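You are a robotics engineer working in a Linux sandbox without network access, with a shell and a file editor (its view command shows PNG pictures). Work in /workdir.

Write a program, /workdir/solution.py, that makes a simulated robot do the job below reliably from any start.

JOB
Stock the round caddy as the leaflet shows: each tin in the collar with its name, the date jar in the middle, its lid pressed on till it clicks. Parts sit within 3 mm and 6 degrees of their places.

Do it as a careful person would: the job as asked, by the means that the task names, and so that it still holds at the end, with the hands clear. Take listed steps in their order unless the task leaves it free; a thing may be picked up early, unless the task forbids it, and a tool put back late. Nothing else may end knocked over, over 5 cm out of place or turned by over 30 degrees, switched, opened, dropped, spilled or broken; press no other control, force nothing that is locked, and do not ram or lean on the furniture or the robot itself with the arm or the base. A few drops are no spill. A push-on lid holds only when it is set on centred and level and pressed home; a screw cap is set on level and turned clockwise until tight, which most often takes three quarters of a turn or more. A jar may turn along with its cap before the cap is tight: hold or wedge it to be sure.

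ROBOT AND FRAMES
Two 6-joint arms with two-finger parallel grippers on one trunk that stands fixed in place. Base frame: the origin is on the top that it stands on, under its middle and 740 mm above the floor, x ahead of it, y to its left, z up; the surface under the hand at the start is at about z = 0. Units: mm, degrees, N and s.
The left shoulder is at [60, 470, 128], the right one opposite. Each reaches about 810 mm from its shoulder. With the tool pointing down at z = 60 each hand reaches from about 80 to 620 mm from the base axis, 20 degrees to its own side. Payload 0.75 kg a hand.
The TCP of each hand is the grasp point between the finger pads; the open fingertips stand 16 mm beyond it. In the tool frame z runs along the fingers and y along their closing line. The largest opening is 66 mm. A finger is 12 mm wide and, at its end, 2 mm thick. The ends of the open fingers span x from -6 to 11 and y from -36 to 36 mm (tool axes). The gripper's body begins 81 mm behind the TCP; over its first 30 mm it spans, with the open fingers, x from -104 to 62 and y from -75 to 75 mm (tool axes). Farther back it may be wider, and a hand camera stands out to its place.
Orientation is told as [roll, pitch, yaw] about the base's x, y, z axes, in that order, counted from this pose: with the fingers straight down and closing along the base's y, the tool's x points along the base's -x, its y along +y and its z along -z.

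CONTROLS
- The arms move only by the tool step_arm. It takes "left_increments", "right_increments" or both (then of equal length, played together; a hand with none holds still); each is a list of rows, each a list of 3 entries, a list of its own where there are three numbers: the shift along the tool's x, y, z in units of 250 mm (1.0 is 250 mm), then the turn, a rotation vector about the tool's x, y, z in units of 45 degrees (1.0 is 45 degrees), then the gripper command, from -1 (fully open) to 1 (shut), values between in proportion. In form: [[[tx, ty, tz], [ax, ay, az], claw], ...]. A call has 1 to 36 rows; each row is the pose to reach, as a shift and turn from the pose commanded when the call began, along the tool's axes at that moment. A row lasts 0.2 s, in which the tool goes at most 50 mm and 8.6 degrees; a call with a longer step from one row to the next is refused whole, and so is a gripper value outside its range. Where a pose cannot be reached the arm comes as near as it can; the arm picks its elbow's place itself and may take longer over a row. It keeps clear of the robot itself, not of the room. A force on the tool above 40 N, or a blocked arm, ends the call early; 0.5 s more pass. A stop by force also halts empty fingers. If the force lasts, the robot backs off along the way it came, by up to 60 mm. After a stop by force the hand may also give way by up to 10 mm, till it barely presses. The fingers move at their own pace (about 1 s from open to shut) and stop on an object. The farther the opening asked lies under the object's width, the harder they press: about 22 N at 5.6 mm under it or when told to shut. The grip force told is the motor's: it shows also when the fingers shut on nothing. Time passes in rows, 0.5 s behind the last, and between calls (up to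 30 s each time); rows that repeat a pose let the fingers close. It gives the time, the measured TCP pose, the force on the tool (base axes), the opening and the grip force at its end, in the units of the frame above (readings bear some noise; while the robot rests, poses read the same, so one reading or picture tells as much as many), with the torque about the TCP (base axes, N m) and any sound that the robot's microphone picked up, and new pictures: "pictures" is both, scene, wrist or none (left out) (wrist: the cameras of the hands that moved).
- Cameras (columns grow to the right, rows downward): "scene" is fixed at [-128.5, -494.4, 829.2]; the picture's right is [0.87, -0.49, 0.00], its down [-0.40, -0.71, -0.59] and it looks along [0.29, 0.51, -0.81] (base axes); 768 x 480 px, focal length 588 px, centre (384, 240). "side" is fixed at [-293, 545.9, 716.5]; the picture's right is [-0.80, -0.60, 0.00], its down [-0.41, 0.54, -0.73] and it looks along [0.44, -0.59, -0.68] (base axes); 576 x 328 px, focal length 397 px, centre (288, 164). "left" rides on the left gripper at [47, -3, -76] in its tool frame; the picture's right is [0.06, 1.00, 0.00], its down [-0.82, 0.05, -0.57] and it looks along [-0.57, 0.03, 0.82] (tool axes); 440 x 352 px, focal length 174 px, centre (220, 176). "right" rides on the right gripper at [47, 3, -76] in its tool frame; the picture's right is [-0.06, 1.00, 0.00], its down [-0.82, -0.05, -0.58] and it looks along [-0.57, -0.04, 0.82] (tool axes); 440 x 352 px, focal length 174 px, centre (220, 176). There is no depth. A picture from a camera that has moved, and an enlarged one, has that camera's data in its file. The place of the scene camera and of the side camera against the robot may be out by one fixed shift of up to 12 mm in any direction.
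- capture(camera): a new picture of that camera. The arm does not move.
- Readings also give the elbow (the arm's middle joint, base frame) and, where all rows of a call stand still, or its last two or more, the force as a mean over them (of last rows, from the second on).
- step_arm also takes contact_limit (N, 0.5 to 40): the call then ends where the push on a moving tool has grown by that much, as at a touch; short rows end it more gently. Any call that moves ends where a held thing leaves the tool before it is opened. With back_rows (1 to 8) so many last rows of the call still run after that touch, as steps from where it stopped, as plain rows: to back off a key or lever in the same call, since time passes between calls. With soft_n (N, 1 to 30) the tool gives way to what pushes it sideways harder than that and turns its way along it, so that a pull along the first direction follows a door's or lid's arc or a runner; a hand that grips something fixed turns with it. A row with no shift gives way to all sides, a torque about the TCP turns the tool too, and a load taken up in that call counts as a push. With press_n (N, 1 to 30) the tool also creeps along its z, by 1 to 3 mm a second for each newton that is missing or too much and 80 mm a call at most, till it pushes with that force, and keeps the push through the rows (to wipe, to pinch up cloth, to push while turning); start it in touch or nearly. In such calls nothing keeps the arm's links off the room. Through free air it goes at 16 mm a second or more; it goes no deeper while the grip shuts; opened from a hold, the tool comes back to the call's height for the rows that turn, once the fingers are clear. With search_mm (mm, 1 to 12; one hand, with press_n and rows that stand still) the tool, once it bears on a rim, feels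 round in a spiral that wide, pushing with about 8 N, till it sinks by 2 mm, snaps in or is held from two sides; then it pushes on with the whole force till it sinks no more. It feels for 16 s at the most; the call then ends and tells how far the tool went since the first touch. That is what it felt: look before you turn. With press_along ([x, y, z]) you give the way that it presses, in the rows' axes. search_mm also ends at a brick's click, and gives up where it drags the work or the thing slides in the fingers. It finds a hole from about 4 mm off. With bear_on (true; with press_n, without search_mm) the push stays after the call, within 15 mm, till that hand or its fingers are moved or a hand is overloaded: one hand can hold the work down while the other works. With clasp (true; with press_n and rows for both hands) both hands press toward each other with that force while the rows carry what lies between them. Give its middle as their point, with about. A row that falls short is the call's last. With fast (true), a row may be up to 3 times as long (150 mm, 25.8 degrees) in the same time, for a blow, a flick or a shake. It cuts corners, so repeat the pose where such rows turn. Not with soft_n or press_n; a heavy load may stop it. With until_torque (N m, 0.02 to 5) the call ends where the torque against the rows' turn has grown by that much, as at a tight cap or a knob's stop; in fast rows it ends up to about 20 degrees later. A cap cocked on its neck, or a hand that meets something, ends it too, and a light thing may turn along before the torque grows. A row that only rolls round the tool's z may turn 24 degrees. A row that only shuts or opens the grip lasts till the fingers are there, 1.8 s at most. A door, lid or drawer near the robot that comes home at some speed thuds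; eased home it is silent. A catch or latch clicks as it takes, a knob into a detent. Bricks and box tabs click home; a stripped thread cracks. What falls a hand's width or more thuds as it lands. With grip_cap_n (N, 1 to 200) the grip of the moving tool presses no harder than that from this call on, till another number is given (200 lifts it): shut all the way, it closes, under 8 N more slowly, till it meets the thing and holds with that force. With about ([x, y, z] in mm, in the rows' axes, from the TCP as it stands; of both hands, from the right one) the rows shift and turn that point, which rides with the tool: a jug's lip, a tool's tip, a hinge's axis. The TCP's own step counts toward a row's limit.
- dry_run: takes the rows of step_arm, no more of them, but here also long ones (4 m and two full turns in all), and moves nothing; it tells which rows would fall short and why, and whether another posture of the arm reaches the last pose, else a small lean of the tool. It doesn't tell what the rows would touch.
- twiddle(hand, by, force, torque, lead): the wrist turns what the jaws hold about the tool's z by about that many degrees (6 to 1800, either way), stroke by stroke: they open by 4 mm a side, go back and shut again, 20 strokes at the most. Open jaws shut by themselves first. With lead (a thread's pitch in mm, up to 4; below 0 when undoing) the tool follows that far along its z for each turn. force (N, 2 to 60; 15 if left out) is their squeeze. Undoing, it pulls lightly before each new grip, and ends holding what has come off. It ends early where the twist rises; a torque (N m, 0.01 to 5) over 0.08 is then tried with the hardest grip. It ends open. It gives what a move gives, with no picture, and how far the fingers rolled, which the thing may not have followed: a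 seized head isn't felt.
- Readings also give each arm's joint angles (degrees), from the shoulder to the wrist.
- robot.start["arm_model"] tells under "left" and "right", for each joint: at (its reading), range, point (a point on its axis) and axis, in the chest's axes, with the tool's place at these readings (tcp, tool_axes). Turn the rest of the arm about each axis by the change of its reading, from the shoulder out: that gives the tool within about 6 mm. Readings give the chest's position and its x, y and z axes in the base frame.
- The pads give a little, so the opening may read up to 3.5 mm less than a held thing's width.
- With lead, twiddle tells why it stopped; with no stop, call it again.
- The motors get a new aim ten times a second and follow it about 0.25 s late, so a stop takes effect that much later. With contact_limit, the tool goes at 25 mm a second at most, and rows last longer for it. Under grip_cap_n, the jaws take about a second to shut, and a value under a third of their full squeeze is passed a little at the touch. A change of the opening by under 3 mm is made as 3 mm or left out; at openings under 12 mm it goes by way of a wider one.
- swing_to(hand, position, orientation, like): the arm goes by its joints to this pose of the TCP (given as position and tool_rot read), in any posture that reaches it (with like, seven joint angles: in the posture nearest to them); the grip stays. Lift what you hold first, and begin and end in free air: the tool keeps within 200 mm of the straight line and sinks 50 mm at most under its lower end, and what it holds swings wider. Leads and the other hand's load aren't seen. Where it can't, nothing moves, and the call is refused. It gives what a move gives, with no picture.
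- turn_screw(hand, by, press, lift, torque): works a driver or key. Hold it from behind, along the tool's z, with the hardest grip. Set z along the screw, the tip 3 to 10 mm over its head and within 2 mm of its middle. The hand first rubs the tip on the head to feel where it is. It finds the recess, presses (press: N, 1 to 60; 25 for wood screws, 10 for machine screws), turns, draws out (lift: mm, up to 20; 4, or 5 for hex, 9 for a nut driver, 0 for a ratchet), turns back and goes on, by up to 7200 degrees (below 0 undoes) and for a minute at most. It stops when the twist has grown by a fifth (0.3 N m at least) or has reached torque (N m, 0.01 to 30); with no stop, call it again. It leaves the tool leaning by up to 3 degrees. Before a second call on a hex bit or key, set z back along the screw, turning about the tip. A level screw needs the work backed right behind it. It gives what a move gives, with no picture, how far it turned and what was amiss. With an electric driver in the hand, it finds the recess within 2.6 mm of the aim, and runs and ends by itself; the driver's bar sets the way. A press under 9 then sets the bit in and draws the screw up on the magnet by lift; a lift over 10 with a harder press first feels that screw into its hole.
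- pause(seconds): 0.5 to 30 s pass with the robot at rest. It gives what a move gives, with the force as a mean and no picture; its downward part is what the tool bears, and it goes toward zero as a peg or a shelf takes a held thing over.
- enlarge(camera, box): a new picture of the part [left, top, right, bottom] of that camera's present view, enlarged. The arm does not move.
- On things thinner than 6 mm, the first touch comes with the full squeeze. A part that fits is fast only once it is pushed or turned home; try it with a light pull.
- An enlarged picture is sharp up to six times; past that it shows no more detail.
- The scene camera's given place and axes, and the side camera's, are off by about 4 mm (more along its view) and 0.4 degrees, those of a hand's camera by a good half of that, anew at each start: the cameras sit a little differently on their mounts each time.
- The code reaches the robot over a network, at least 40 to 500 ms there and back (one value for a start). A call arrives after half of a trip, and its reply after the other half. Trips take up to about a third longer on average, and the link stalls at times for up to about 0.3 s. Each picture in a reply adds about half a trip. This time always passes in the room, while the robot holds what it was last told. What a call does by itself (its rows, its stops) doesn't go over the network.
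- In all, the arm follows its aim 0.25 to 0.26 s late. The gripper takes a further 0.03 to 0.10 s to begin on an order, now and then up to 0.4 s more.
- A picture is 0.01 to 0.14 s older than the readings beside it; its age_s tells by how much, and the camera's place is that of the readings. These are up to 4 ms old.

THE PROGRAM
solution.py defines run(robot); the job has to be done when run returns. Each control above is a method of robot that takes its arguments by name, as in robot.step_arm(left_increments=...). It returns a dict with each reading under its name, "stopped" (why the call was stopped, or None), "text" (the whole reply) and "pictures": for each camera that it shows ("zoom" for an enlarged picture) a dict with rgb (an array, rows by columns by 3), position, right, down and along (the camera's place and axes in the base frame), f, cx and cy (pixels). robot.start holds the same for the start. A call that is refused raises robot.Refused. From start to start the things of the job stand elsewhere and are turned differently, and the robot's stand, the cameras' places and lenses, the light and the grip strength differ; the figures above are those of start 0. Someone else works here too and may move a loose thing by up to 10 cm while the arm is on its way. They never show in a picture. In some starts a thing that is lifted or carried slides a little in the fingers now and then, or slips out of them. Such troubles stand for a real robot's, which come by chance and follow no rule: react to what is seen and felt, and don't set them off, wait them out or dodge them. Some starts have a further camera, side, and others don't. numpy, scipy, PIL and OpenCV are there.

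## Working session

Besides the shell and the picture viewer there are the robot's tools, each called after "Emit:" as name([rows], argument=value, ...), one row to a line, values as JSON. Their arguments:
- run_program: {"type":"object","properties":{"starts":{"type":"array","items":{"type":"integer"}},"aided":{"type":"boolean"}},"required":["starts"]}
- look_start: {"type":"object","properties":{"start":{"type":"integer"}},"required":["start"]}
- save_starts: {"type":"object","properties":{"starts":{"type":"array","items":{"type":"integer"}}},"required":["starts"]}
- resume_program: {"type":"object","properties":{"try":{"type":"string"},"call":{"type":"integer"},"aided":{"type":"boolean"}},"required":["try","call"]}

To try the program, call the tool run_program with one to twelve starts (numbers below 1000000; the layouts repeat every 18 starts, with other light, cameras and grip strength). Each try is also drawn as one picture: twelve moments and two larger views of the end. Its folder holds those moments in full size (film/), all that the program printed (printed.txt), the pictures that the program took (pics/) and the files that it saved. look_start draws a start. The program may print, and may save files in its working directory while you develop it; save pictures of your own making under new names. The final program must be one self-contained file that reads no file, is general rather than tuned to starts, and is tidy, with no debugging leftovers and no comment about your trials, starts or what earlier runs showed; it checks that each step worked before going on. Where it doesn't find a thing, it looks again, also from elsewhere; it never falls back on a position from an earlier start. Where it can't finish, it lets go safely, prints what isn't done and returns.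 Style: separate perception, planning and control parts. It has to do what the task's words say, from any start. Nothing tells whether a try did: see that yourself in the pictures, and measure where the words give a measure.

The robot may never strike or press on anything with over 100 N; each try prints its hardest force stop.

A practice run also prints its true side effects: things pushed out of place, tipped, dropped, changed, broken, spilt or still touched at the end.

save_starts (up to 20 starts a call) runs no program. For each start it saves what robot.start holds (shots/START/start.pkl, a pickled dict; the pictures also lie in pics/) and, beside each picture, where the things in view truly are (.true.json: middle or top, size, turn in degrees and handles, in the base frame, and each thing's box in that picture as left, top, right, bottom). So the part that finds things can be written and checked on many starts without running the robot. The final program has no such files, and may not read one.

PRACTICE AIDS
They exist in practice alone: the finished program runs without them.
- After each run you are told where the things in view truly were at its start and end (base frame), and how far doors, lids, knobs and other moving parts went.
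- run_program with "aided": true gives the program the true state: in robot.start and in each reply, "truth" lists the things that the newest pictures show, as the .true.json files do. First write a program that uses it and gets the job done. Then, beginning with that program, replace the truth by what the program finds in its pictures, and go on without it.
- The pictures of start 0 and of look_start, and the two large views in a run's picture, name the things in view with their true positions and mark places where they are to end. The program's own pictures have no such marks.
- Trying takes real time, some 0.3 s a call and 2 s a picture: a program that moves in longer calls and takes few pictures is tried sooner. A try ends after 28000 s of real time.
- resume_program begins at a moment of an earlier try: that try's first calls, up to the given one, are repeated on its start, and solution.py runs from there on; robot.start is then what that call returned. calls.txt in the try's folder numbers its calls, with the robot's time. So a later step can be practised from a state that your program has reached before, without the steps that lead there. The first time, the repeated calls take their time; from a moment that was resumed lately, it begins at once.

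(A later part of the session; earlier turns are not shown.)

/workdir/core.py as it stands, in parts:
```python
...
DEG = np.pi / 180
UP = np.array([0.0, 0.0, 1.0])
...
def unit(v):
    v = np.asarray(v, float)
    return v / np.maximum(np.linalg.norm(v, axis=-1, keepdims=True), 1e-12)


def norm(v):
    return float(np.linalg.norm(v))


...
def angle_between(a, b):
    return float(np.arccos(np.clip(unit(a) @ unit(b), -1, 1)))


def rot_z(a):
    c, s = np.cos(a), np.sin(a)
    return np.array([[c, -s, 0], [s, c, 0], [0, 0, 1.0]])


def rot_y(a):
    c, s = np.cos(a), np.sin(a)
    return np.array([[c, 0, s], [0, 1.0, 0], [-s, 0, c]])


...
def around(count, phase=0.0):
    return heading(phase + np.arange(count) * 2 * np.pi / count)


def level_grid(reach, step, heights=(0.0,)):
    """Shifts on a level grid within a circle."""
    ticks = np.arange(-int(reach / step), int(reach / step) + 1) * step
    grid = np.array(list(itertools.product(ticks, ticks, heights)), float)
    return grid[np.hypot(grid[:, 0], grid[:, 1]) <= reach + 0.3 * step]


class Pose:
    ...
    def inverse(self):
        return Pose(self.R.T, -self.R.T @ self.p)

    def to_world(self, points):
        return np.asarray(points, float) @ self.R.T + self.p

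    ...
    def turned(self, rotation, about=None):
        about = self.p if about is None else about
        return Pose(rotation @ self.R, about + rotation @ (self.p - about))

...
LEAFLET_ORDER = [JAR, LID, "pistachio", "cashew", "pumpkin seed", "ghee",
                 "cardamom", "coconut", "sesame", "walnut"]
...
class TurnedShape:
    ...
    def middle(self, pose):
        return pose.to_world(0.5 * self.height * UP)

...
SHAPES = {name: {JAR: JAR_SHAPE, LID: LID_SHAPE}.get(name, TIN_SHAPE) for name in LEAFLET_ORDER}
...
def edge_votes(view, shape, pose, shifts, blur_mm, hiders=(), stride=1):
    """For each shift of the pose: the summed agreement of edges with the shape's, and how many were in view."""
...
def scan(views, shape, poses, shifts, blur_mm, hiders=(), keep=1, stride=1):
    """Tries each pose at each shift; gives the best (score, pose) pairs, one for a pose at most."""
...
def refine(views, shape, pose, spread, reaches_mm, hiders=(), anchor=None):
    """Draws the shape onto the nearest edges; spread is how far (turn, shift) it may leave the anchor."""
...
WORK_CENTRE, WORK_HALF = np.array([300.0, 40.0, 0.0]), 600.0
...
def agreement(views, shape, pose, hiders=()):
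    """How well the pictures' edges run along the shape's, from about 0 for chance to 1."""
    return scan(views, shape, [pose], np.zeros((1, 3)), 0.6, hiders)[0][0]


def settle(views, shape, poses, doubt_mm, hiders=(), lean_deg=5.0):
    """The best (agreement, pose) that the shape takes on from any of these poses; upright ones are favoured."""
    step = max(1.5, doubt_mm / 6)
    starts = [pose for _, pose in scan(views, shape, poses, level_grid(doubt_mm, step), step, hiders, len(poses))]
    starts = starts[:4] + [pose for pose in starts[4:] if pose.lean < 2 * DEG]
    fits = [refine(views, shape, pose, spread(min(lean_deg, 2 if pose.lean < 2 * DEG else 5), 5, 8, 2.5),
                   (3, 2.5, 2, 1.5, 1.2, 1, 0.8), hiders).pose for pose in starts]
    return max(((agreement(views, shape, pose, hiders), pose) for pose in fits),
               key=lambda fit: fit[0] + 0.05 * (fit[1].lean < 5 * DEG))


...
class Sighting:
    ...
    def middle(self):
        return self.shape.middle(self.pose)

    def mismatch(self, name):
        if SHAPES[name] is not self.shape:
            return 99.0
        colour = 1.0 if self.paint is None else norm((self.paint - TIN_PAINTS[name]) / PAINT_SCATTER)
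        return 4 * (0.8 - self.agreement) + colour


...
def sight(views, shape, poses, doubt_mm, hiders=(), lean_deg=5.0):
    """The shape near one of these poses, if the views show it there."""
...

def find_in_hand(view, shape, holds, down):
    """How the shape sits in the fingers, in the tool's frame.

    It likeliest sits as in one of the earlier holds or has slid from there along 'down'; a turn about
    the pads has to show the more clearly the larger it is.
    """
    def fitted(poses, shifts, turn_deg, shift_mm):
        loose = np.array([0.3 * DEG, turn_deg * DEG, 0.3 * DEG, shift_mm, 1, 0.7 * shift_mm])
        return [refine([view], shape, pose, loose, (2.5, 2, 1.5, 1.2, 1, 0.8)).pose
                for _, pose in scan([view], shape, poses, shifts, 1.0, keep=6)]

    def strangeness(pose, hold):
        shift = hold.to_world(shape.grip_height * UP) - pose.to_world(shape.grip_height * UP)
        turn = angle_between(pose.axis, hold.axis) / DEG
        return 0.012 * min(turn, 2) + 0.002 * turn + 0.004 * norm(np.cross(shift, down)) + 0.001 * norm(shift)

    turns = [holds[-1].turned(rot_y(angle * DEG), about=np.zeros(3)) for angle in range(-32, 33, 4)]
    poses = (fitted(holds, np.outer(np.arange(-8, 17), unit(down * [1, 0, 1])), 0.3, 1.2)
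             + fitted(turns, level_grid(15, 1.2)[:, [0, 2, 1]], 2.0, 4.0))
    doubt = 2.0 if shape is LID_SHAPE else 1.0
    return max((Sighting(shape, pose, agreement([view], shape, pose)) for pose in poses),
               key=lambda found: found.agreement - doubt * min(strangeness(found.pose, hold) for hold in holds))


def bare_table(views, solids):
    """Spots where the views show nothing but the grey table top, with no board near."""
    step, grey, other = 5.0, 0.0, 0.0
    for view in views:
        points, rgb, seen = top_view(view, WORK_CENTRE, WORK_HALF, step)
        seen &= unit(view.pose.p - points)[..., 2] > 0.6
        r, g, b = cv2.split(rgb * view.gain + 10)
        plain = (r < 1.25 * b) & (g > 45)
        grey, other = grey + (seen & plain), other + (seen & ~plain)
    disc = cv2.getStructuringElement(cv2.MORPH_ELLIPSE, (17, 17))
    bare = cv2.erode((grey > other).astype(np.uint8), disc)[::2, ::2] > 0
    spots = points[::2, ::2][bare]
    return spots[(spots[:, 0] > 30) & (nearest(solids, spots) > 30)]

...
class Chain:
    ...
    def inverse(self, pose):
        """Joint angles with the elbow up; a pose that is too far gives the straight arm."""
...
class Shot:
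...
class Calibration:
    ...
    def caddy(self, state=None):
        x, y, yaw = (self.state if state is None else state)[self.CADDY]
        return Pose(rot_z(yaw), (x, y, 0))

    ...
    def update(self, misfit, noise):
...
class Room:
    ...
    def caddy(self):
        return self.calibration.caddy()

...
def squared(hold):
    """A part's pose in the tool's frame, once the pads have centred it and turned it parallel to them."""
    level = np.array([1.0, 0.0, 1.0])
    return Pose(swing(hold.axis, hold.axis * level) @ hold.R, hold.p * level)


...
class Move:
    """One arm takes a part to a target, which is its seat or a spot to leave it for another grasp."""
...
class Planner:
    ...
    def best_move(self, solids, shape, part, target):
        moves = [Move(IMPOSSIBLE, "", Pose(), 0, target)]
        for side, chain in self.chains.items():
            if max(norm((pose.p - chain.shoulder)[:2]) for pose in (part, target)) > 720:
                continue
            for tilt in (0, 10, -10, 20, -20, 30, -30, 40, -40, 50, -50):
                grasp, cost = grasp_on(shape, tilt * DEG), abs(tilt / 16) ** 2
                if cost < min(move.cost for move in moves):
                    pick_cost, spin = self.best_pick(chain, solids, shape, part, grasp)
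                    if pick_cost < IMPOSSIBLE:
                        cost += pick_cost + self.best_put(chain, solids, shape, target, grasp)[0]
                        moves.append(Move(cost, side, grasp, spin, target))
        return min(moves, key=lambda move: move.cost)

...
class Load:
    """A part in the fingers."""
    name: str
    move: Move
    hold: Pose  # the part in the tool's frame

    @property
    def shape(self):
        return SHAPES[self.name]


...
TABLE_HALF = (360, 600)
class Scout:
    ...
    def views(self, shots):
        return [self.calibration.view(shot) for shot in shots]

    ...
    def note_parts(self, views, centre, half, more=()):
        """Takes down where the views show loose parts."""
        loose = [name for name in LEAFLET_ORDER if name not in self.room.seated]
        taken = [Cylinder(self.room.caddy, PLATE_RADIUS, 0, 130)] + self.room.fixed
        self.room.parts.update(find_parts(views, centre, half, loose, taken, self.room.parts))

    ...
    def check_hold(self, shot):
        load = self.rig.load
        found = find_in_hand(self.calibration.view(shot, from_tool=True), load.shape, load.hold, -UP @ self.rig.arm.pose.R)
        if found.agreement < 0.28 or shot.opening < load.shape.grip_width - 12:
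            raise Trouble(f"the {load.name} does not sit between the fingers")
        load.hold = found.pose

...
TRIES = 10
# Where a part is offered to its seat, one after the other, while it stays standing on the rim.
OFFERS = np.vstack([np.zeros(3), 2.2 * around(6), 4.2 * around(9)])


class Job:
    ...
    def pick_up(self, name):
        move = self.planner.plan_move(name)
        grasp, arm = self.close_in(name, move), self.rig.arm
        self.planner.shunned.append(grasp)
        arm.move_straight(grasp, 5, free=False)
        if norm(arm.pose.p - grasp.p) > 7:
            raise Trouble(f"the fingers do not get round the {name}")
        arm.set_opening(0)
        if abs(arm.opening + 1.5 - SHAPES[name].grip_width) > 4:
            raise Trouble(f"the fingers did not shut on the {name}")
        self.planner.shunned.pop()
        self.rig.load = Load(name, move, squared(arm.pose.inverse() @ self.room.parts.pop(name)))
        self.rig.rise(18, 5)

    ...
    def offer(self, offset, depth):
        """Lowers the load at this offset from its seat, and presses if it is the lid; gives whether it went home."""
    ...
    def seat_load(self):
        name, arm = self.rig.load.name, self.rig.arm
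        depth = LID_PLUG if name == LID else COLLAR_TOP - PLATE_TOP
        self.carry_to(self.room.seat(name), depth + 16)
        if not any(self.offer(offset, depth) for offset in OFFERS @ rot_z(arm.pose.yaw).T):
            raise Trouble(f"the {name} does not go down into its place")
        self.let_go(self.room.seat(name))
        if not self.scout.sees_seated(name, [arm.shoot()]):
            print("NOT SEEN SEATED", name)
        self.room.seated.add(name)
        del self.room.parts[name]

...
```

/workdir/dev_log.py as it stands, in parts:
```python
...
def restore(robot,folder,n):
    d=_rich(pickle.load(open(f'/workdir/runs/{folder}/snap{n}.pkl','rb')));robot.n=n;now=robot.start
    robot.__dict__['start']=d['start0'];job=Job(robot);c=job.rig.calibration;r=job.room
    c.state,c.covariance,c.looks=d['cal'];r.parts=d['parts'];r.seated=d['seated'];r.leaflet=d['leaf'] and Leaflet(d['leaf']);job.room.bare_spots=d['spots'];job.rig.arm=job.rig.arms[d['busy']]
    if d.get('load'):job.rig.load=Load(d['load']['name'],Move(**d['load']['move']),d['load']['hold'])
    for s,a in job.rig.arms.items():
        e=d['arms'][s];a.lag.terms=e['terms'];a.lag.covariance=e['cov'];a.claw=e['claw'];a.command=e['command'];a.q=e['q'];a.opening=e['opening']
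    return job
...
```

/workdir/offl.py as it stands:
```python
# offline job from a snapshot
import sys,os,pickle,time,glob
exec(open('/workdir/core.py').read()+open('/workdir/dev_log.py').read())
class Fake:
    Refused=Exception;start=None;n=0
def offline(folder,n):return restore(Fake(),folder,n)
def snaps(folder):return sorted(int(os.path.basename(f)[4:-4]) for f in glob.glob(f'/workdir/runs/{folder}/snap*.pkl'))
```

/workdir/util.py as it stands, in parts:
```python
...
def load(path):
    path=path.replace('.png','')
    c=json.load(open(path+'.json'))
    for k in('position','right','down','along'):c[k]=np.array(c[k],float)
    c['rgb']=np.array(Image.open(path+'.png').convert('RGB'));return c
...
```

```bash
cd /workdir; for d in runs/021*; do awk -v d=${d:14} '/^== call/{if(bad)print d,nm,s;s="";bad=0;nm=$4} /lowered/{gsub(/[\[\]]/," ");s=s" ("$2" "$3" "$4")";if($4>6)bad=1} END{if(bad)print d,nm,s}' $d/log.txt; done; awk '/== call.*date jar$/{p=1} /== call.*lid/{p=0} p' runs/021_start44/log.txt | cut -c1-130 | grep -E "lowered|shot" | head -24 | cut -c7-120
```

```text
36 date  (-0.1 0.4 10.5) (0. 0.9 1.6)
37 date  (0.4 0.5 10.1) (0.5 0.7 1.5)
37 sesame  (0.5 -0.5 9.8) (0.9 -0.6 -0.8)
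38 date  (0.4 1.2 10.7) (-0.2 0.8 1.5)
39 date  (0.6 1.2 10.6) (0.3 1.8 1.1)
39 pistachio  (0.3 -0.6 8.7) (0.2 -1.4 0.2)
40 date  (1.1 1.4 10.6) (0.8 0.8 1.)
41 pistachio  (0.6 -1. 9.4) (1.5 -1. 1.7)
41 recover  (-2.7 -2.2 8.7) (1.6 -0. 0.5)
42 ghee  (0.4 -0.7 8.8) (1. -1. 0.1)
43 cashew  (0.4 -0.3 8.6) (-1.1 -1.6 0.6)
43 ghee  (0.8 -2.4 10.1) (0.3 -1. 0.1)
43 sesame  (-0.1 -1.7 10.3) (1. -0.2 -0.3)
44 date  (1.4 1.9 11.) (2.8 4.1 9.3) (-0.7 2.5 10.2) (2.4 5.7 12.2) (1.8 2.2 12.5) (2.4 0.9 3.5)
44 pumpkin  (2.5 2.8 11.9) (-0.9 1.5 3.3)
46 cashew  (1. -0.9 9.3) (1.8 0.4 0.5)
46 ghee  (0.8 -0.8 8.7) (-0.2 -1.1 1.7)
46 walnut  (0.6 0.9 8.8) (1. 1.5 1.1)
47 cashew  (0.1 -0.6 8.9) (0.8 0.3 0.)
47 ghee  (-0.2 -1. 8.9) (0.6 -1.7 0.3)
shot 28 right t=197 [ 372.3 -237.5  138.9] open 66.0 true ([388.0, -225.0, 43.0], -90.0, 0)
shot 29 right t=201 [ 377.1 -234.    99.3] open 66.0 true ([388.0, -225.0, 43.0], -90.0, 0)
shot 30 right t=209 [ 380.7 -231.2   77.4] open 57.0 true ([388.0, -227.0, 54.0], -90.0, 1)
shot 31 right t=216 [308.3   6.8 104.1] open 56.7 true ([313.0, 11.0, 78.0], -71.0, 0)
shot 32 right t=225 [309.7   8.8  96.9] open 56.7 true ([315.0, 13.0, 71.0], -71.0, 0)
shot 33 right t=234 [309.7   8.   95.9] open 56.7 true ([315.0, 12.0, 71.0], -71.0, 0)
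ered [ 1.4  1.9 11. ]
shot 34 right t=241 [312.   11.   94.5] open 56.7 true ([317.0, 15.0, 69.0], -71.0, 1)
shot 35 right t=250 [308.7   6.7  93.5] open 56.7 true ([313.0, 11.0, 68.0], -72.0, 1)
shot 36 right t=259 [307.6   4.6  93.2] open 56.7 true ([312.0, 9.0, 68.0], -72.0, 1)
shot 37 right t=266 [308.4   4.9  96. ] open 56.7 true ([313.0, 9.0, 71.0], -72.0, 1)
shot 38 right t=274 [308.    6.2  97.9] open 56.7 true ([313.0, 10.0, 73.0], -72.0, 1)
shot 39 right t=277 [307.7   5.2  95.8] open 56.7 true ([312.0, 9.0, 71.0], -72.0, 1)
ered [2.8 4.1 9.3]
shot 40 right t=285 [308.9   6.2  93.9] open 56.7 true ([313.0, 9.0, 69.0], -72.0, 6)
shot 41 right t=294 [310.3   5.6  95.3] open 56.7 true ([316.0, 11.0, 71.0], -72.0, 1)
shot 42 right t=303 [311.    5.8  97.4] open 56.7 true ([316.0, 11.0, 73.0], -72.0, 1)
shot 43 right t=312 [310.4   5.1  96.3] open 56.7 true ([316.0, 11.0, 72.0], -72.0, 1)
ered [-0.7  2.5 10.2]
shot 44 right t=319 [309.8   6.8  93.7] open 56.7 true ([315.0, 13.0, 69.0], -72.0, 1)
shot 45 right t=328 [311.4   5.7  96.9] open 56.7 true ([317.0, 11.0, 72.0], -72.0, 0)
shot 46 right t=337 [312.1   6.6  97.8] open 56.7 true ([318.0, 12.0, 73.0], -72.0, 0)
shot 47 right t=345 [311.1   6.7  97.8] open 56.7 true ([317.0, 12.0, 73.0], -72.0, 0)
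shot 48 right t=354 [311.3   6.8  96.3] open 56.7 true ([317.0, 12.0, 72.0], -72.0, 0)
```

```bash
cd /workdir; awk '/== call.*date jar$/{p=1} /== call.*lid/{p=0} p' runs/021_start44/log.txt | grep -E "straight|lowered" | sed -n 4,26p | cut -c19-120; python3 - <<'E'
from offl import *
for s in range(36,48):
    f=f'021_start{s}';j=offline(f,snaps(f)[-1]);print(s,*[(a.lag.terms[[0,1,2,4]]/DEG).round(2).tolist() for a in list(j.rig.arms.values())[1:]])
E
```

```text
 [309.5   7.4  95.5] err [ 0.7 -0.4  0.3] [-0.2 -0.1  0. ] F [-4.6, -10.0, -4.1]
 [309.5   7.4  95.5] err [0.6 1.  0.5] [ 0.3 -0.1 -0. ] F [3.3, 7.9, 0.8]
 [309.5   7.4  95.5] err [-0.2 -0.7 -1.5] [-0.2  0.1 -0.1] F [-2.0, -3.8, -1.3]
 [309.5   7.4  95.5] err [0.4 1.5 1.6] [ 0.3 -0.  -0. ] F [5.8, 11.1, 3.0]
 [309.4   7.8  95.4] err [ 0.8 -0.3 -1.4] [-0.  -0.2 -0.1] F [5.0, 8.9, -0.3]
 [309.4   7.8  95.4] err [0.3 0.4 1.7] [ 0.  -0.1 -0.2] F [6.3, 12.4, 3.2]
 [309.4   7.8  95.4] err [ 0.3  0.2 -1.3] [ 0.1 -0.1 -0.2] F [-2.2, -4.8, -3.0]
 [309.4   7.8  95.4] err [0.2 0.3 0.5] [-0.  -0.  -0.2] F [3.2, 5.5, 0.7]
 [309.3   7.8  75.2] err [ 1.1  1.4 13. ] [ 0.6 -0.3  0.1] F [-1.7, -4.2, 11.8]
1.9 11. ]
 [311.3  10.4  95.1] err [ 0.3  1.1 -0.5] [0.1 0.  0. ] F [6.8, 12.5, 3.0]
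 [308.3   5.4  95.3] err [ 0.4  0.7 -6.6] [-0.4  0.1  0. ] F [-0.2, 0.7, -6.6]
 [308.3   5.4  95.3] err [-0.4 -0.5 -5.5] [-0.6  0.4  0. ] F [-0.4, -1.4, -4.6]
 [308.3   5.4  95.3] err [ 0.3  1.  -2.5] [-0.2  0.2  0. ] F [3.0, 3.8, -1.3]
 [308.3   5.4  95.3] err [ 0.4  1.2 -1.5] [-0.1  0.1  0. ] F [7.8, 12.5, 2.0]
 [307.6   5.2  95.6] err [ 0.1 -0.7 -3.8] [-0.5  0.2 -0. ] F [4.3, 7.2, -1.8]
 [307.6   5.2  95.6] err [-0.1 -0.6 -3.3] [-0.4  0.1 -0.1] F [5.2, 9.8, 0.5]
 [307.6   5.2  95.6] err [ 0.8  1.5 -0.2] [ 0.  -0.1 -0.1] F [7.3, 14.2, 2.3]
 [307.6   5.2  95.6] err [-0.1 -0.5 -2.5] [-0.2  0.  -0.1] F [6.1, 13.8, 0.4]
 [307.8   5.1  95.8] err [-0.1 -0.6 -2.4] [-0.2 -0.   0. ] F [5.1, 11.7, -1.2]
 [307.8   5.1  95.8] err [ 0.2 -0.7 -0.8] [-0.2 -0.  -0. ] F [1.1, 4.6, -2.6]
 [307.8   5.1  95.8] err [ 0.5 -0.3  0.2] [-0.1 -0.1 -0. ] F [6.7, 11.8, 0.7]
 [307.6   5.   96. ] err [ 0.5 -0.4  0.1] [-0.1 -0.2  0. ] F [2.3, 2.6, -4.0]
36 [[-0.06, 0.0, 0.08, 0.0], [0.24, 1.74, 0.48, 0.84], [-0.15, 0.18, 0.45, 0.0], [0.24, 0.17, 0.21, 0.0]]
      MOVED round caddy [209.0, -1.0, 16.0] -89.0 0 -> [352.0, 48.0, 16.0] -90.0 0
      MOVED walnut tin [59.0, -209.0, 28.0] -58.0 15 -> [213.0, -177.0, 29.0] -118.0 18
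      MOVED sesame tin [317.0, 193.0, 33.0] -33.0 0 -> [372.0, 230.0, 33.0] 92.0 0
      MOVED coconut tin [94.0, 336.0, 33.0] -124.0 0 -> [222.0, 442.0, 23.0] 179.0 0
      MOVED cardamom tin [57.0, -288.0, 28.0] 98.0 14 -> [256.0, -313.0, 31.0] -50.0 26
      MOVED ghee tin [70.0, 217.0, 31.0] -13.0 24 -> [287.0, 257.0, 33.0] -8.0 0
      MOVED pumpkin seed tin [151.0, -208.0, 33.0] -156.0 0 -> [384.0, -139.0, 33.0] 76.0 0
      MOVED cashew tin [261.0, 294.0, 33.0] 72.0 0 -> [356.0, 370.0, 33.0] -97.0 0
      MOVED pistachio tin [183.0, 362.0, 30.0] -23.0 22 -> [445.0, 363.0, 33.0] 47.0 0
      MOVED date jar [301.0, -224.0, 43.0] -113.0 0 -> [477.0, -227.0, 43.0] -83.0 0
      MOVED date jar lid [226.0, -324.0, 28.0] 32.0 0 -> [366.0, -253.0, 28.0] 16.0 0
      MOVED jar board [205.0, -265.0, 5.0] -90.0 0 -> [354.0, -216.0, 5.0] -89.0 0
      MOVED tin board [205.0, 265.0, 5.0] -90.0 0 -> [344.0, 305.0, 5.0] -87.0 0
      MOVED leaflet [480.0, -75.0, 133.0] -92.0 0 -> [642.0, 37.0, 133.0] -91.0 0
37 [[-0.14, 0.0, 0.1, 0.0], [0.12, 1.64, 0.24, 1.0], [0.48, -0.02, 0.33, -0.02], [-0.16, 0.18, 0.14, -0.01]]
      MOVED round caddy [352.0, 48.0, 16.0] -90.0 0 -> [305.0, 100.0, 16.0] -90.0 0
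      MOVED walnut tin [213.0, -177.0, 29.0] -118.0 18 -> [191.0, -68.0, 30.0] 86.0 22
      MOVED sesame tin [372.0, 230.0, 33.0] 92.0 0 -> [359.0, 319.0, 33.0] 11.0 0
      MOVED coconut tin [222.0, 442.0, 23.0] 179.0 0 -> [211.0, 433.0, 33.0] 26.0 0
      MOVED cardamom tin [256.0, -313.0, 31.0] -50.0 26 -> [258.0, -306.0, 23.0] -151.0 0
      MOVED ghee tin [287.0, 257.0, 33.0] -8.0 0 -> [250.0, 331.0, 33.0] 85.0 0
      MOVED pumpkin seed tin [384.0, -139.0, 33.0] 76.0 0 -> [262.0, -85.0, 33.0] 170.0 0
      MOVED cashew tin [356.0, 370.0, 33.0] -97.0 0 -> [410.0, 432.0, 33.0] -109.0 0
      MOVED pistachio tin [445.0, 363.0, 33.0] 47.0 0 -> [319.0, 405.0, 33.0] -84.0 0
      MOVED date jar [477.0, -227.0, 43.0] -83.0 0 -> [429.0, -100.0, 43.0] 100.0 0
      MOVED date jar lid [366.0, -253.0, 28.0] 16.0 0 -> [376.0, -204.0, 28.0] 162.0 0
      MOVED jar board [354.0, -216.0, 5.0] -89.0 0 -> [305.0, -165.0, 5.0] -90.0 0
      MOVED tin board [344.0, 305.0, 5.0] -87.0 0 -> [315.0, 380.0, 5.0] -78.0 0
      MOVED leaflet [642.0, 37.0, 133.0] -91.0 0 -> [586.0, 52.0, 133.0] -90.0 0
38 [[0.26, 0.0, 0.07, 0.0], [-0.01, 1.5, 0.73, 0.27], [0.28, 0.11, 0.3, -0.03], [-0.04, 0.04, 0.07, -0.0]]
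      MOVED round caddy [305.0, 100.0, 16.0] -90.0 0 -> [319.0, 11.0, 16.0] 174.0 0
      MOVED walnut tin [191.0, -68.0, 30.0] 86.0 22 -> [152.0, -194.0, 27.0] -131.0 12
      MOVED sesame tin [359.0, 319.0, 33.0] 11.0 0 -> [441.0, 286.0, 30.0] 50.0 23
      MOVED coconut tin [211.0, 433.0, 33.0] 26.0 0 -> [144.0, 331.0, 23.0] 57.0 0
      MOVED cardamom tin [258.0, -306.0, 23.0] -151.0 0 -> [263.0, -372.0, 28.0] 44.0 15
      MOVED ghee tin [250.0, 331.0, 33.0] 85.0 0 -> [229.0, 251.0, 33.0] -6.0 0
      MOVED pumpkin seed tin [262.0, -85.0, 33.0] 170.0 0 -> [260.0, -209.0, 33.0] -144.0 0
      MOVED cashew tin [410.0, 432.0, 33.0] -109.0 0 -> [281.0, 327.0, 33.0] 2.0 0
      MOVED pistachio tin [319.0, 405.0, 33.0] -84.0 0 -> [296.0, 232.0, 33.0] -90.0 0
      MOVED date jar [429.0, -100.0, 43.0] 100.0 0 -> [378.0, -223.0, 43.0] 149.0 0
      MOVED date jar lid [376.0, -204.0, 28.0] 162.0 0 -> [360.0, -310.0, 28.0] 90.0 0
      MOVED jar board [305.0, -165.0, 5.0] -90.0 0 -> [305.0, -265.0, 5.0] -90.0 0
      MOVED leaflet [586.0, 52.0, 133.0] -90.0 0 -> [589.0, 83.0, 133.0] -90.0 0
      MOVED tin board [315.0, 380.0, 5.0] -78.0 0 -> [305.0, 265.0, 5.0] -90.0 0
39 [[-0.17, 0.0, 0.17, 0.0], [-0.2, 1.66, 0.3, 0.94], [0.33, 0.07, 0.42, -0.01], [0.13, 0.21, 0.15, -0.01]]
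      MOVED round caddy [319.0, 11.0, 16.0] 174.0 0 -> [355.0, 50.0, 16.0] -90.0 0
      MOVED walnut tin [152.0, -194.0, 27.0] -131.0 12 -> [208.0, -131.0, 28.0] -8.0 14
      MOVED sesame tin [441.0, 286.0, 30.0] 50.0 23 -> [496.0, 339.0, 29.0] -44.0 18
      MOVED coconut tin [144.0, 331.0, 23.0] 57.0 0 -> [211.0, 347.0, 29.0] -76.0 16
      MOVED cardamom tin [263.0, -372.0, 28.0] 44.0 15 -> [231.0, -341.0, 23.0] -113.0 0
      MOVED ghee tin [229.0, 251.0, 33.0] -6.0 0 -> [350.0, 260.0, 33.0] 129.0 0
      MOVED pumpkin seed tin [260.0, -209.0, 33.0] -144.0 0 -> [297.0, -193.0, 33.0] 55.0 0
      MOVED cashew tin [281.0, 327.0, 33.0] 2.0 0 -> [388.0, 361.0, 33.0] 134.0 0
      MOVED pistachio tin [296.0, 232.0, 33.0] -90.0 0 -> [306.0, 384.0, 33.0] -103.0 0
      MOVED date jar [378.0, -223.0, 43.0] 149.0 0 -> [400.0, -153.0, 43.0] 47.0 0
      MOVED date jar lid [360.0, -310.0, 28.0] 90.0 0 -> [386.0, -284.0, 28.0] 157.0 0
      MOVED tin board [305.0, 265.0, 5.0] -90.0 0 -> [355.0, 315.0, 5.0] -90.0 0
      MOVED jar board [305.0, -265.0, 5.0] -90.0 0 -> [355.0, -215.0, 5.0] -90.0 0
      MOVED leaflet [589.0, 83.0, 133.0] -90.0 0 -> [618.0, 75.0, 133.0] -90.0 0
40 [[-0.0, 0.0, 0.07, 0.0], [-0.09, 1.56, 0.31, 0.95], [0.43, 0.2, 0.43, -0.01], [-0.13, 0.18, 0.19, -0.02]]
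      MOVED round caddy [355.0, 50.0, 16.0] -90.0 0 -> [344.0, 50.0, 16.0] 94.0 0
      MOVED walnut tin [208.0, -131.0, 28.0] -8.0 14 -> [241.0, -167.0, 33.0] 28.0 0
      MOVED sesame tin [496.0, 339.0, 29.0] -44.0 18 -> [473.0, 269.0, 33.0] 44.0 0
      MOVED coconut tin [211.0, 347.0, 29.0] -76.0 16 -> [202.0, 374.0, 27.0] -33.0 12
      MOVED cardamom tin [231.0, -341.0, 23.0] -113.0 0 -> [245.0, -314.0, 29.0] -61.0 19
      MOVED ghee tin [350.0, 260.0, 33.0] 129.0 0 -> [272.0, 273.0, 33.0] -90.0 0
      MOVED pumpkin seed tin [297.0, -193.0, 33.0] 55.0 0 -> [346.0, -145.0, 33.0] -19.0 0
      MOVED cashew tin [388.0, 361.0, 33.0] 134.0 0 -> [382.0, 352.0, 33.0] -63.0 0
      MOVED pistachio tin [306.0, 384.0, 33.0] -103.0 0 -> [355.0, 273.0, 33.0] -90.0 0
      MOVED date jar [400.0, -153.0, 43.0] 47.0 0 -> [465.0, -166.0, 43.0] 30.0 0
      MOVED date jar lid [386.0, -284.0, 28.0] 157.0 0 -> [461.0, -274.0, 28.0] 28.0 0
      MOVED leaflet [618.0, 75.0, 133.0] -90.0 0 -> [623.0, 81.0, 133.0] -90.0 0
41 [[0.25, 0.0, 0.15, 0.0], [-0.08, 1.84, 0.41, 0.8], [0.24, 0.11, 0.3, 0.01], [0.0, 0.31, 0.15, 0.02]]
      MOVED round caddy [344.0, 50.0, 16.0] 94.0 0 -> [305.0, 0.0, 16.0] -90.0 0
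      MOVED walnut tin [241.0, -167.0, 33.0] 28.0 0 -> [159.0, -209.0, 28.0] -59.0 15
      MOVED sesame tin [473.0, 269.0, 33.0] 44.0 0 -> [440.0, 207.0, 31.0] 150.0 24
      MOVED coconut tin [202.0, 374.0, 27.0] -33.0 12 -> [128.0, 336.0, 23.0] -37.0 0
      MOVED cardamom tin [245.0, -314.0, 29.0] -61.0 19 -> [236.0, -322.0, 33.0] 77.0 0
      MOVED ghee tin [272.0, 273.0, 33.0] -90.0 0 -> [222.0, 223.0, 33.0] -90.0 0
      MOVED pumpkin seed tin [346.0, -145.0, 33.0] -19.0 0 -> [315.0, -185.0, 33.0] 11.0 0
      MOVED cashew tin [382.0, 352.0, 33.0] -63.0 0 -> [417.0, 335.0, 33.0] -116.0 0
      MOVED pistachio tin [355.0, 273.0, 33.0] -90.0 0 -> [305.0, 223.0, 33.0] -90.0 0
      MOVED date jar [465.0, -166.0, 43.0] 30.0 0 -> [444.0, -276.0, 40.0] -102.0 20
      MOVED date jar lid [461.0, -274.0, 28.0] 28.0 0 -> [328.0, -319.0, 28.0] 7.0 0
      MOVED jar board [355.0, -215.0, 5.0] -90.0 0 -> [305.0, -265.0, 5.0] -90.0 0
      MOVED tin board [355.0, 315.0, 5.0] -90.0 0 -> [305.0, 265.0, 5.0] -90.0 0
      MOVED leaflet [623.0, 81.0, 133.0] -90.0 0 -> [586.0, -29.0, 133.0] -88.0 0
42 [[0.06, 0.0, 0.18, 0.0], [-0.02, 1.66, 0.51, 0.76], [0.26, 0.18, 0.49, 0.01], [0.05, 0.04, 0.29, -0.01]]
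      MOVED round caddy [305.0, 0.0, 16.0] -90.0 0 -> [255.0, 0.0, 16.0] -90.0 0
      MOVED walnut tin [159.0, -209.0, 28.0] -59.0 15 -> [106.0, -245.0, 28.0] -20.0 15
      MOVED sesame tin [440.0, 207.0, 31.0] 150.0 24 -> [274.0, 204.0, 33.0] -46.0 0
      MOVED coconut tin [128.0, 336.0, 23.0] -37.0 0 -> [87.0, 275.0, 23.0] -134.0 0
      MOVED cardamom tin [236.0, -322.0, 33.0] 77.0 0 -> [179.0, -338.0, 33.0] 33.0 0
      MOVED ghee tin [222.0, 223.0, 33.0] -90.0 0 -> [179.0, 210.0, 33.0] -97.0 0
      MOVED pumpkin seed tin [315.0, -185.0, 33.0] 11.0 0 -> [269.0, -326.0, 33.0] -25.0 0
      MOVED cashew tin [417.0, 335.0, 33.0] -116.0 0 -> [272.0, 321.0, 33.0] -97.0 0
      MOVED pistachio tin [305.0, 223.0, 33.0] -90.0 0 -> [348.0, 311.0, 33.0] 97.0 0
      MOVED date jar [444.0, -276.0, 40.0] -102.0 20 -> [246.0, -210.0, 43.0] 112.0 0
      MOVED date jar lid [328.0, -319.0, 28.0] 7.0 0 -> [366.0, -335.0, 28.0] -89.0 0
      MOVED leaflet [586.0, -29.0, 133.0] -88.0 0 -> [523.0, -30.0, 133.0] -91.0 0
      MOVED tin board [305.0, 265.0, 5.0] -90.0 0 -> [267.0, 279.0, 5.0] -97.0 0
      MOVED jar board [305.0, -265.0, 5.0] -90.0 0 -> [253.0, -275.0, 5.0] -88.0 0
43 [[0.2, 0.0, 0.06, 0.0], [-0.16, 1.9, 0.32, 0.84], [0.2, 0.04, 0.36, -0.01], [0.04, 0.01, 0.15, 0.01]]
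      MOVED round caddy [255.0, 0.0, 16.0] -90.0 0 -> [314.0, 12.0, 16.0] -92.0 0
      MOVED walnut tin [106.0, -245.0, 28.0] -20.0 15 -> [158.0, -184.0, 28.0] 75.0 14
      MOVED sesame tin [274.0, 204.0, 33.0] -46.0 0 -> [396.0, 273.0, 33.0] -61.0 0
      MOVED coconut tin [87.0, 275.0, 23.0] -134.0 0 -> [208.0, 338.0, 33.0] 87.0 0
      MOVED cardamom tin [179.0, -338.0, 33.0] 33.0 0 -> [132.0, -303.0, 23.0] 97.0 0
      MOVED ghee tin [179.0, 210.0, 33.0] -97.0 0 -> [219.0, 235.0, 33.0] 81.0 0
      MOVED pumpkin seed tin [269.0, -326.0, 33.0] -25.0 0 -> [293.0, -185.0, 33.0] 83.0 0
      MOVED cashew tin [272.0, 321.0, 33.0] -97.0 0 -> [363.0, 360.0, 33.0] -122.0 0
      MOVED pistachio tin [348.0, 311.0, 33.0] 97.0 0 -> [298.0, 229.0, 33.0] -133.0 0
      MOVED date jar [246.0, -210.0, 43.0] 112.0 0 -> [388.0, -225.0, 43.0] -90.0 0
      MOVED date jar lid [366.0, -335.0, 28.0] -89.0 0 -> [338.0, -322.0, 28.0] 112.0 0
      MOVED jar board [253.0, -275.0, 5.0] -88.0 0 -> [305.0, -265.0, 5.0] -90.0 0
      MOVED tin board [267.0, 279.0, 5.0] -97.0 0 -> [325.0, 287.0, 5.0] -96.0 0
      MOVED leaflet [523.0, -30.0, 133.0] -91.0 0 -> [593.0, 40.0, 133.0] -90.0 0
44 [[0.12, 0.0, 0.1, 0.0], [-0.15, 1.7, 0.58, 0.76], [0.33, 0.15, 0.3, -0.03], [-0.04, 0.25, 0.13, -0.02]]
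      MOVED round caddy [314.0, 12.0, 16.0] -92.0 0 -> [305.0, 0.0, 16.0] -90.0 0
      MOVED walnut tin [158.0, -184.0, 28.0] 75.0 14 -> [195.0, -218.0, 33.0] 118.0 0
      MOVED sesame tin [396.0, 273.0, 33.0] -61.0 0 -> [359.0, 269.0, 33.0] -179.0 0
      MOVED coconut tin [208.0, 338.0, 33.0] 87.0 0 -> [187.0, 330.0, 33.0] 35.0 0
      MOVED cardamom tin [132.0, -303.0, 23.0] 97.0 0 -> [245.0, -360.0, 31.0] 45.0 24
      MOVED ghee tin [219.0, 235.0, 33.0] 81.0 0 -> [195.0, 183.0, 33.0] 173.0 0
      MOVED pumpkin seed tin [293.0, -185.0, 33.0] 83.0 0 -> [295.0, -245.0, 33.0] 27.0 0
      MOVED cashew tin [363.0, 360.0, 33.0] -122.0 0 -> [373.0, 349.0, 33.0] -34.0 0
      MOVED pistachio tin [298.0, 229.0, 33.0] -133.0 0 -> [289.0, 208.0, 33.0] -2.0 0
      MOVED date jar [388.0, -225.0, 43.0] -90.0 0 -> [408.0, -212.0, 43.0] -92.0 0
      MOVED date jar lid [338.0, -322.0, 28.0] 112.0 0 -> [354.0, -327.0, 28.0] -169.0 0
      MOVED leaflet [593.0, 40.0, 133.0] -90.0 0 -> [561.0, 2.0, 133.0] -90.0 0
      MOVED tin board [325.0, 287.0, 5.0] -96.0 0 -> [305.0, 265.0, 5.0] -90.0 0
45 [[0.21, 0.0, 0.14, 0.0], [0.03, 1.57, 0.41, 0.83], [-0.02, 0.2, 0.39, -0.0], [0.13, 0.08, 0.17, 0.0]]
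      MOVED round caddy [305.0, 0.0, 16.0] -90.0 0 -> [364.0, 33.0, 16.0] -89.0 0
      MOVED walnut tin [195.0, -218.0, 33.0] 118.0 0 -> [242.0, -206.0, 33.0] 19.0 0
      MOVED sesame tin [359.0, 269.0, 33.0] -179.0 0 -> [493.0, 330.0, 29.0] -100.0 18
      MOVED coconut tin [187.0, 330.0, 33.0] 35.0 0 -> [267.0, 421.0, 30.0] 22.0 21
      MOVED cardamom tin [245.0, -360.0, 31.0] 45.0 24 -> [204.0, -303.0, 23.0] 14.0 0
      MOVED ghee tin [195.0, 183.0, 33.0] 173.0 0 -> [209.0, 258.0, 29.0] -150.0 19
      MOVED pumpkin seed tin [295.0, -245.0, 33.0] 27.0 0 -> [354.0, -192.0, 33.0] -134.0 0
      MOVED cashew tin [373.0, 349.0, 33.0] -34.0 0 -> [350.0, 274.0, 33.0] 121.0 0
      MOVED pistachio tin [289.0, 208.0, 33.0] -2.0 0 -> [418.0, 350.0, 33.0] 178.0 0
      MOVED date jar [408.0, -212.0, 43.0] -92.0 0 -> [459.0, -182.0, 43.0] 100.0 0
      MOVED date jar lid [354.0, -327.0, 28.0] -169.0 0 -> [459.0, -269.0, 28.0] -23.0 0
      MOVED jar board [305.0, -265.0, 5.0] -90.0 0 -> [355.0, -215.0, 5.0] -90.0 0
      MOVED tin board [305.0, 265.0, 5.0] -90.0 0 -> [352.0, 320.0, 5.0] -92.0 0
      MOVED leaflet [561.0, 2.0, 133.0] -90.0 0 -> [633.0, 45.0, 133.0] -90.0 0
46 [[0.01, 0.0, 0.13, 0.0], [0.25, 1.37, 0.51, 0.62], [0.04, 0.15, 0.37, -0.02], [0.18, 0.2, 0.19, 0.01]]
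      MOVED round caddy [364.0, 33.0, 16.0] -89.0 0 -> [305.0, 0.0, 16.0] -90.0 0
      MOVED walnut tin [242.0, -206.0, 33.0] 19.0 0 -> [209.0, -181.0, 33.0] 6.0 0
      MOVED sesame tin [493.0, 330.0, 29.0] -100.0 18 -> [383.0, 226.0, 33.0] 79.0 0
      MOVED coconut tin [267.0, 421.0, 30.0] 22.0 21 -> [213.0, 381.0, 23.0] -151.0 0
      MOVED cardamom tin [204.0, -303.0, 23.0] 14.0 0 -> [141.0, -327.0, 23.0] -122.0 0
      MOVED ghee tin [209.0, 258.0, 29.0] -150.0 19 -> [219.0, 221.0, 33.0] -94.0 0
      MOVED pumpkin seed tin [354.0, -192.0, 33.0] -134.0 0 -> [305.0, -223.0, 33.0] -90.0 0
      MOVED cashew tin [350.0, 274.0, 33.0] 121.0 0 -> [337.0, 332.0, 33.0] -144.0 0
      MOVED pistachio tin [418.0, 350.0, 33.0] 178.0 0 -> [296.0, 239.0, 33.0] 81.0 0
      MOVED date jar [459.0, -182.0, 43.0] 100.0 0 -> [423.0, -189.0, 43.0] -179.0 0
      MOVED date jar lid [459.0, -269.0, 28.0] -23.0 0 -> [404.0, -291.0, 28.0] -126.0 0
      MOVED leaflet [633.0, 45.0, 133.0] -90.0 0 -> [583.0, -21.0, 133.0] -88.0 0
      MOVED tin board [352.0, 320.0, 5.0] -92.0 0 -> [305.0, 257.0, 5.0] -94.0 0
      MOVED jar board [355.0, -215.0, 5.0] -90.0 0 -> [305.0, -265.0, 5.0] -90.0 0
47 [[0.05, 0.0, 0.03, 0.0], [-0.06, 1.54, 0.51, 0.76], [0.37, 0.23, 0.42, -0.03], [-0.12, 0.0, 0.18, -0.01]]
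```

```bash
cd /workdir; cat > offl.py <<'E'
# offline job from a snapshot (logging silenced; use say())
import sys,os,pickle,time,glob,builtins,collections
exec(open('/workdir/core.py').read()+open('/workdir/dev_log.py').read())
say=builtins.print
def print(*a,**k):pass
class Fake:
    Refused=Exception;start=None;n=0
def offline(folder,n):return restore(Fake(),folder,n)
def snaps(folder):return sorted(int(os.path.basename(f)[4:-4]) for f in glob.glob(f'/workdir/runs/{folder}/snap*.pkl'))
def shots_of(folder):return pickle.load(open(f'/workdir/runs/{folder}/shots.pkl','rb'))['shots']
def as_shot(s):return Shot(s['side'],s['q'],s['opening'],s['picture'])
def truth_of(shots):
    T={}
    for s in shots:
        t=s['truth'];t=t['things'] if isinstance(t,dict) else t
        T.update({x['name'].replace(' tin',''):x for x in t or []})
    return T
def sheet(ims,cols,out='v/a.png'):
    h=max(i.shape[0] for i in ims);w=max(i.shape[1] for i in ims)
    M=np.zeros((h*((len(ims)+cols-1)//cols),w*cols,3),np.uint8)
    for k,i in enumerate(ims):M[k//cols*h:k//cols*h+i.shape[0],k%cols*w:k%cols*w+i.shape[1]]=np.clip(i,0,255)
    cv2.imwrite(out,M[...,::-1])
E
python3 - <<'E'
def sub(f,a,b,n=1):
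    s=open(f).read();assert s.count(a)>=1,(f,a);open(f,'w').write(s.replace(a,b) if n==0 else s.replace(a,b,n))
f='src/24_parts.py'
s=open(f).read();a=s.index('def find_in_hand(');b=s.index('def bare_table(')
s=s[:a]+'''def find_in_hand(view, shape, holds, down):
    """How the shape sits in the fingers, in the tool's frame.

    It likeliest sits as in one of the earlier holds or has slid from there along 'down'; a turn about
    the pads has to show the more clearly the larger it is.
    """
    def fitted(poses, shifts, turn_deg, shift_mm):
        loose = np.array([0.3 * DEG, turn_deg * DEG, 0.3 * DEG, shift_mm, 1, 0.7 * shift_mm])
        return [refine([view], shape, pose, loose, (2, 1.5, 1.2, 1, 0.8))
                for _, pose in scan([view], shape, poses, shifts, 1.0, keep=8)]

    def strangeness(pose, hold):
        shift = hold.to_world(shape.grip_height * UP) - pose.to_world(shape.grip_height * UP)
        turn = angle_between(pose.axis, hold.axis) / DEG
        return 0.012 * min(turn, 2) + 0.002 * turn + 0.004 * norm(np.cross(shift, down)) + 0.001 * norm(shift)

    turns = [holds[-1].turned(rot_y(angle * DEG), about=np.zeros(3)) for angle in range(-33, 34, 3)]
    fits = (fitted(holds, np.outer(np.arange(-8, 17), unit(down * [1, 0, 1])), 0.3, 1.2)
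            + fitted(turns, level_grid(15, 1.2)[:, [0, 2, 1]], 1.5, 4.0))
    best = max(fits, key=lambda fit: evidence([view], shape, fit) - min(strangeness(fit.pose, hold) for hold in holds))
    return Sighting(shape, best.pose, agreement([view], shape, best.pose))


'''+s[b:]
s=s.replace('''def settle(''','''def evidence(views, shape, fit, hiders=()):
    """How much speaks for a fit: each edge point counts for it if it lies sharply on an edge, else against it."""
    tallies = [edge_votes(view, shape, fit.pose, np.zeros((1, 3)), 0.6, hiders) for view in views]
    along = sum(float(votes[0] - 0.45 * seen[0]) for votes, seen, _ in tallies)
    return (along + (fit.support - 0.55) * fit.count) / (200 * len(views))


def settle(''')
open(f,'w').write(s)
sub('src/34_plan.py','abs(tilt / 16) ** 2\n','(tilt / 16) ** 2 + 1.0 * (tilt > 0)\n')
sub('src/34_plan.py','for tilt in (0, 10, -10, 20, -20, 30, -30, 40, -40, 50, -50):','for tilt in (0, -10, 10, -20, 20, -30, 30, -40, 40, -50, 50):')
sub('src/50_rig.py',"    hold: Pose  # the part in the tool's frame\n","    taken: Pose  # the part in the tool's frame, as it was taken\n    hold: Pose   # and as it was last seen\n")
sub('src/52_scout.py',"load.shape, load.hold, -UP @ self.rig.arm.pose.R)","load.shape,\n                             [load.taken, load.hold], -UP @ self.rig.arm.pose.R)")
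sub('src/54_job.py',"        self.rig.load = Load(name, move, squared(arm.pose.inverse() @ self.room.parts.pop(name)))","        hold = squared(arm.pose.inverse() @ self.room.parts.pop(name))\n        self.rig.load = Load(name, move, hold, hold)")
sub('dev_log.py',"Move(**d['load']['move']),d['load']['hold'])","Move(**d['load']['move']),d['load']['hold'],d['load']['hold'])")
sub('src/54_job.py','''# Where a part is offered to its seat, one after the other, while it stays standing on the rim.
OFFERS = np.vstack([np.zeros(3), 2.2 * around(6), 4.2 * around(9)])''','''# Where a part is offered to its seat, one after the other, while it stays standing on the rim.
# x points to the arm's shoulder: a soft arm drifts a little outward as it goes down.
OFFERS = np.vstack([np.zeros(3), 1.5 * around(4), 3.0 * around(8)]) + [0.8, 0, 0]''')
sub('src/54_job.py',"        if not any(self.offer(offset, depth) for offset in OFFERS @ rot_z(arm.pose.yaw).T):","        inward = rot_z(arm.q[0] + np.pi)\n        if not any(self.offer(inward @ offset, depth) for offset in OFFERS):")
E
./build.sh; python3 t_hand3.py 021; cat > t_survey.py <<'E'
from offl import *
A=collections.defaultdict(list)
for folder in sorted(os.path.basename(f) for p in sys.argv[1:] for f in glob.glob(f'runs/{p}*')):
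    if not snaps(folder) or not os.path.exists(f'runs/{folder}/shots.pkl'):continue
    job=offline(folder,snaps(folder)[0]);S=shots_of(folder)[:28];T=truth_of(S);views=job.scout.views(map(as_shot,S));job.room.parts={};t0=time.process_time()
    job.scout.note_parts(views,WORK_CENTRE,TABLE_HALF);t=time.process_time()-t0;o=[];off=job.room.caddy.p[:2]-T['round caddy']['centre'][:2]
    for n in LEAFLET_ORDER:
        if n not in job.room.parts:o.append(n+':MISSING');continue
        P=job.room.parts[n];f=sight(views,SHAPES[n],[P],3);e=SHAPES[n].middle(P)-T[n]['centre']-np.r_[off,0];de=P.lean/DEG-T[n]['tilt']
        if f:A[n].append((f.agreement,f.mismatch(n)))
        if norm(e)>6 or abs(de)>4:o.append('%s: e=%s dtilt %.0f (true %d)'%(n,e.round(),de,T[n]['tilt']))
    say(folder,'%.0fs'%t,'; '.join(o))
for n,a in A.items():a=np.array(a);say(n,len(a),'agree min/med %.2f %.2f'%(a[:,0].min(),np.median(a[:,0])),'mismatch max %.1f'%a[:,1].max())
E
python3 t_survey.py 021 018
```

```text
start36 69/46:0.60 turn 3 err -0
start37 72/46:0.62 turn 3 err -1
start38 117/46:0.61 turn 4 err -0
start39 
start40 
start41 31/66:0.56 turn -4 err 0; 83/46:0.59 turn 3 err -1; 100/46:0.41 turn -9 err 1; 104/46:0.52 turn 9 err 3; 105/46:0.44 turn -0 err -7; 106/46:0.41 turn -0 err -6; 107/46:0.39 turn -0 err -6; 108/46:0.54 turn -12 err 0; 109/46:0.61 turn 3 err 3
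start42 
start43 107/46:0.59 turn 3 err 0
start44 40/66:0.58 turn 6 err -0; 51/66:0.58 turn 3 err -0
start45 70/46:0.59 turn 3 err -0
start46 106/46:0.57 turn -3 err -1
start47 
66 80 [0.46 0.53 0.59] 0.32560989206088586
33 44 [0.38 0.42 0.5 ] 0.5493075660718872
46 423 [0.39 0.53 0.62] 0.7453936718348628
018_start18 7s 
018_start20 7s 
018_start21 7s 
018_start22 7s 
018_start23 7s cardamom: e=[-6.  3.  1.] dtilt 1 (true 19)
018_start24 7s 
018_start25 7s 
018_start26 7s 
018_start27 7s 
021_start36 7s 
021_start37 7s 
021_start38 6s date jar lid:MISSING; cardamom: e=[-8.  1. -1.] dtilt 0 (true 0)
021_start39 6s 
021_start40 7s 
021_start41 7s cardamom: e=[-5.  3.  2.] dtilt -0 (true 19)
021_start42 7s 
021_start43 7s 
021_start44 6s 
021_start45 6s 
021_start46 7s 
021_start47 7s 
date jar 21 agree min/med 0.54 0.64 mismatch max 2.0
date jar lid 20 agree min/med 0.49 0.58 mismatch max 2.2
pistachio 21 agree min/med 0.76 0.80 mismatch max 1.7
cashew 21 agree min/med 0.75 0.82 mismatch max 1.5
pumpkin seed 21 agree min/med 0.79 0.82 mismatch max 1.4
ghee 21 agree min/med 0.65 0.73 mismatch max 1.8
cardamom 21 agree min/med 0.59 0.71 mismatch max 2.0
coconut 21 agree min/med 0.57 0.62 mismatch max 1.9
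sesame 21 agree min/med 0.71 0.80 mismatch max 2.0
walnut 21 agree min/med 0.69 0.73 mismatch max 1.7
```

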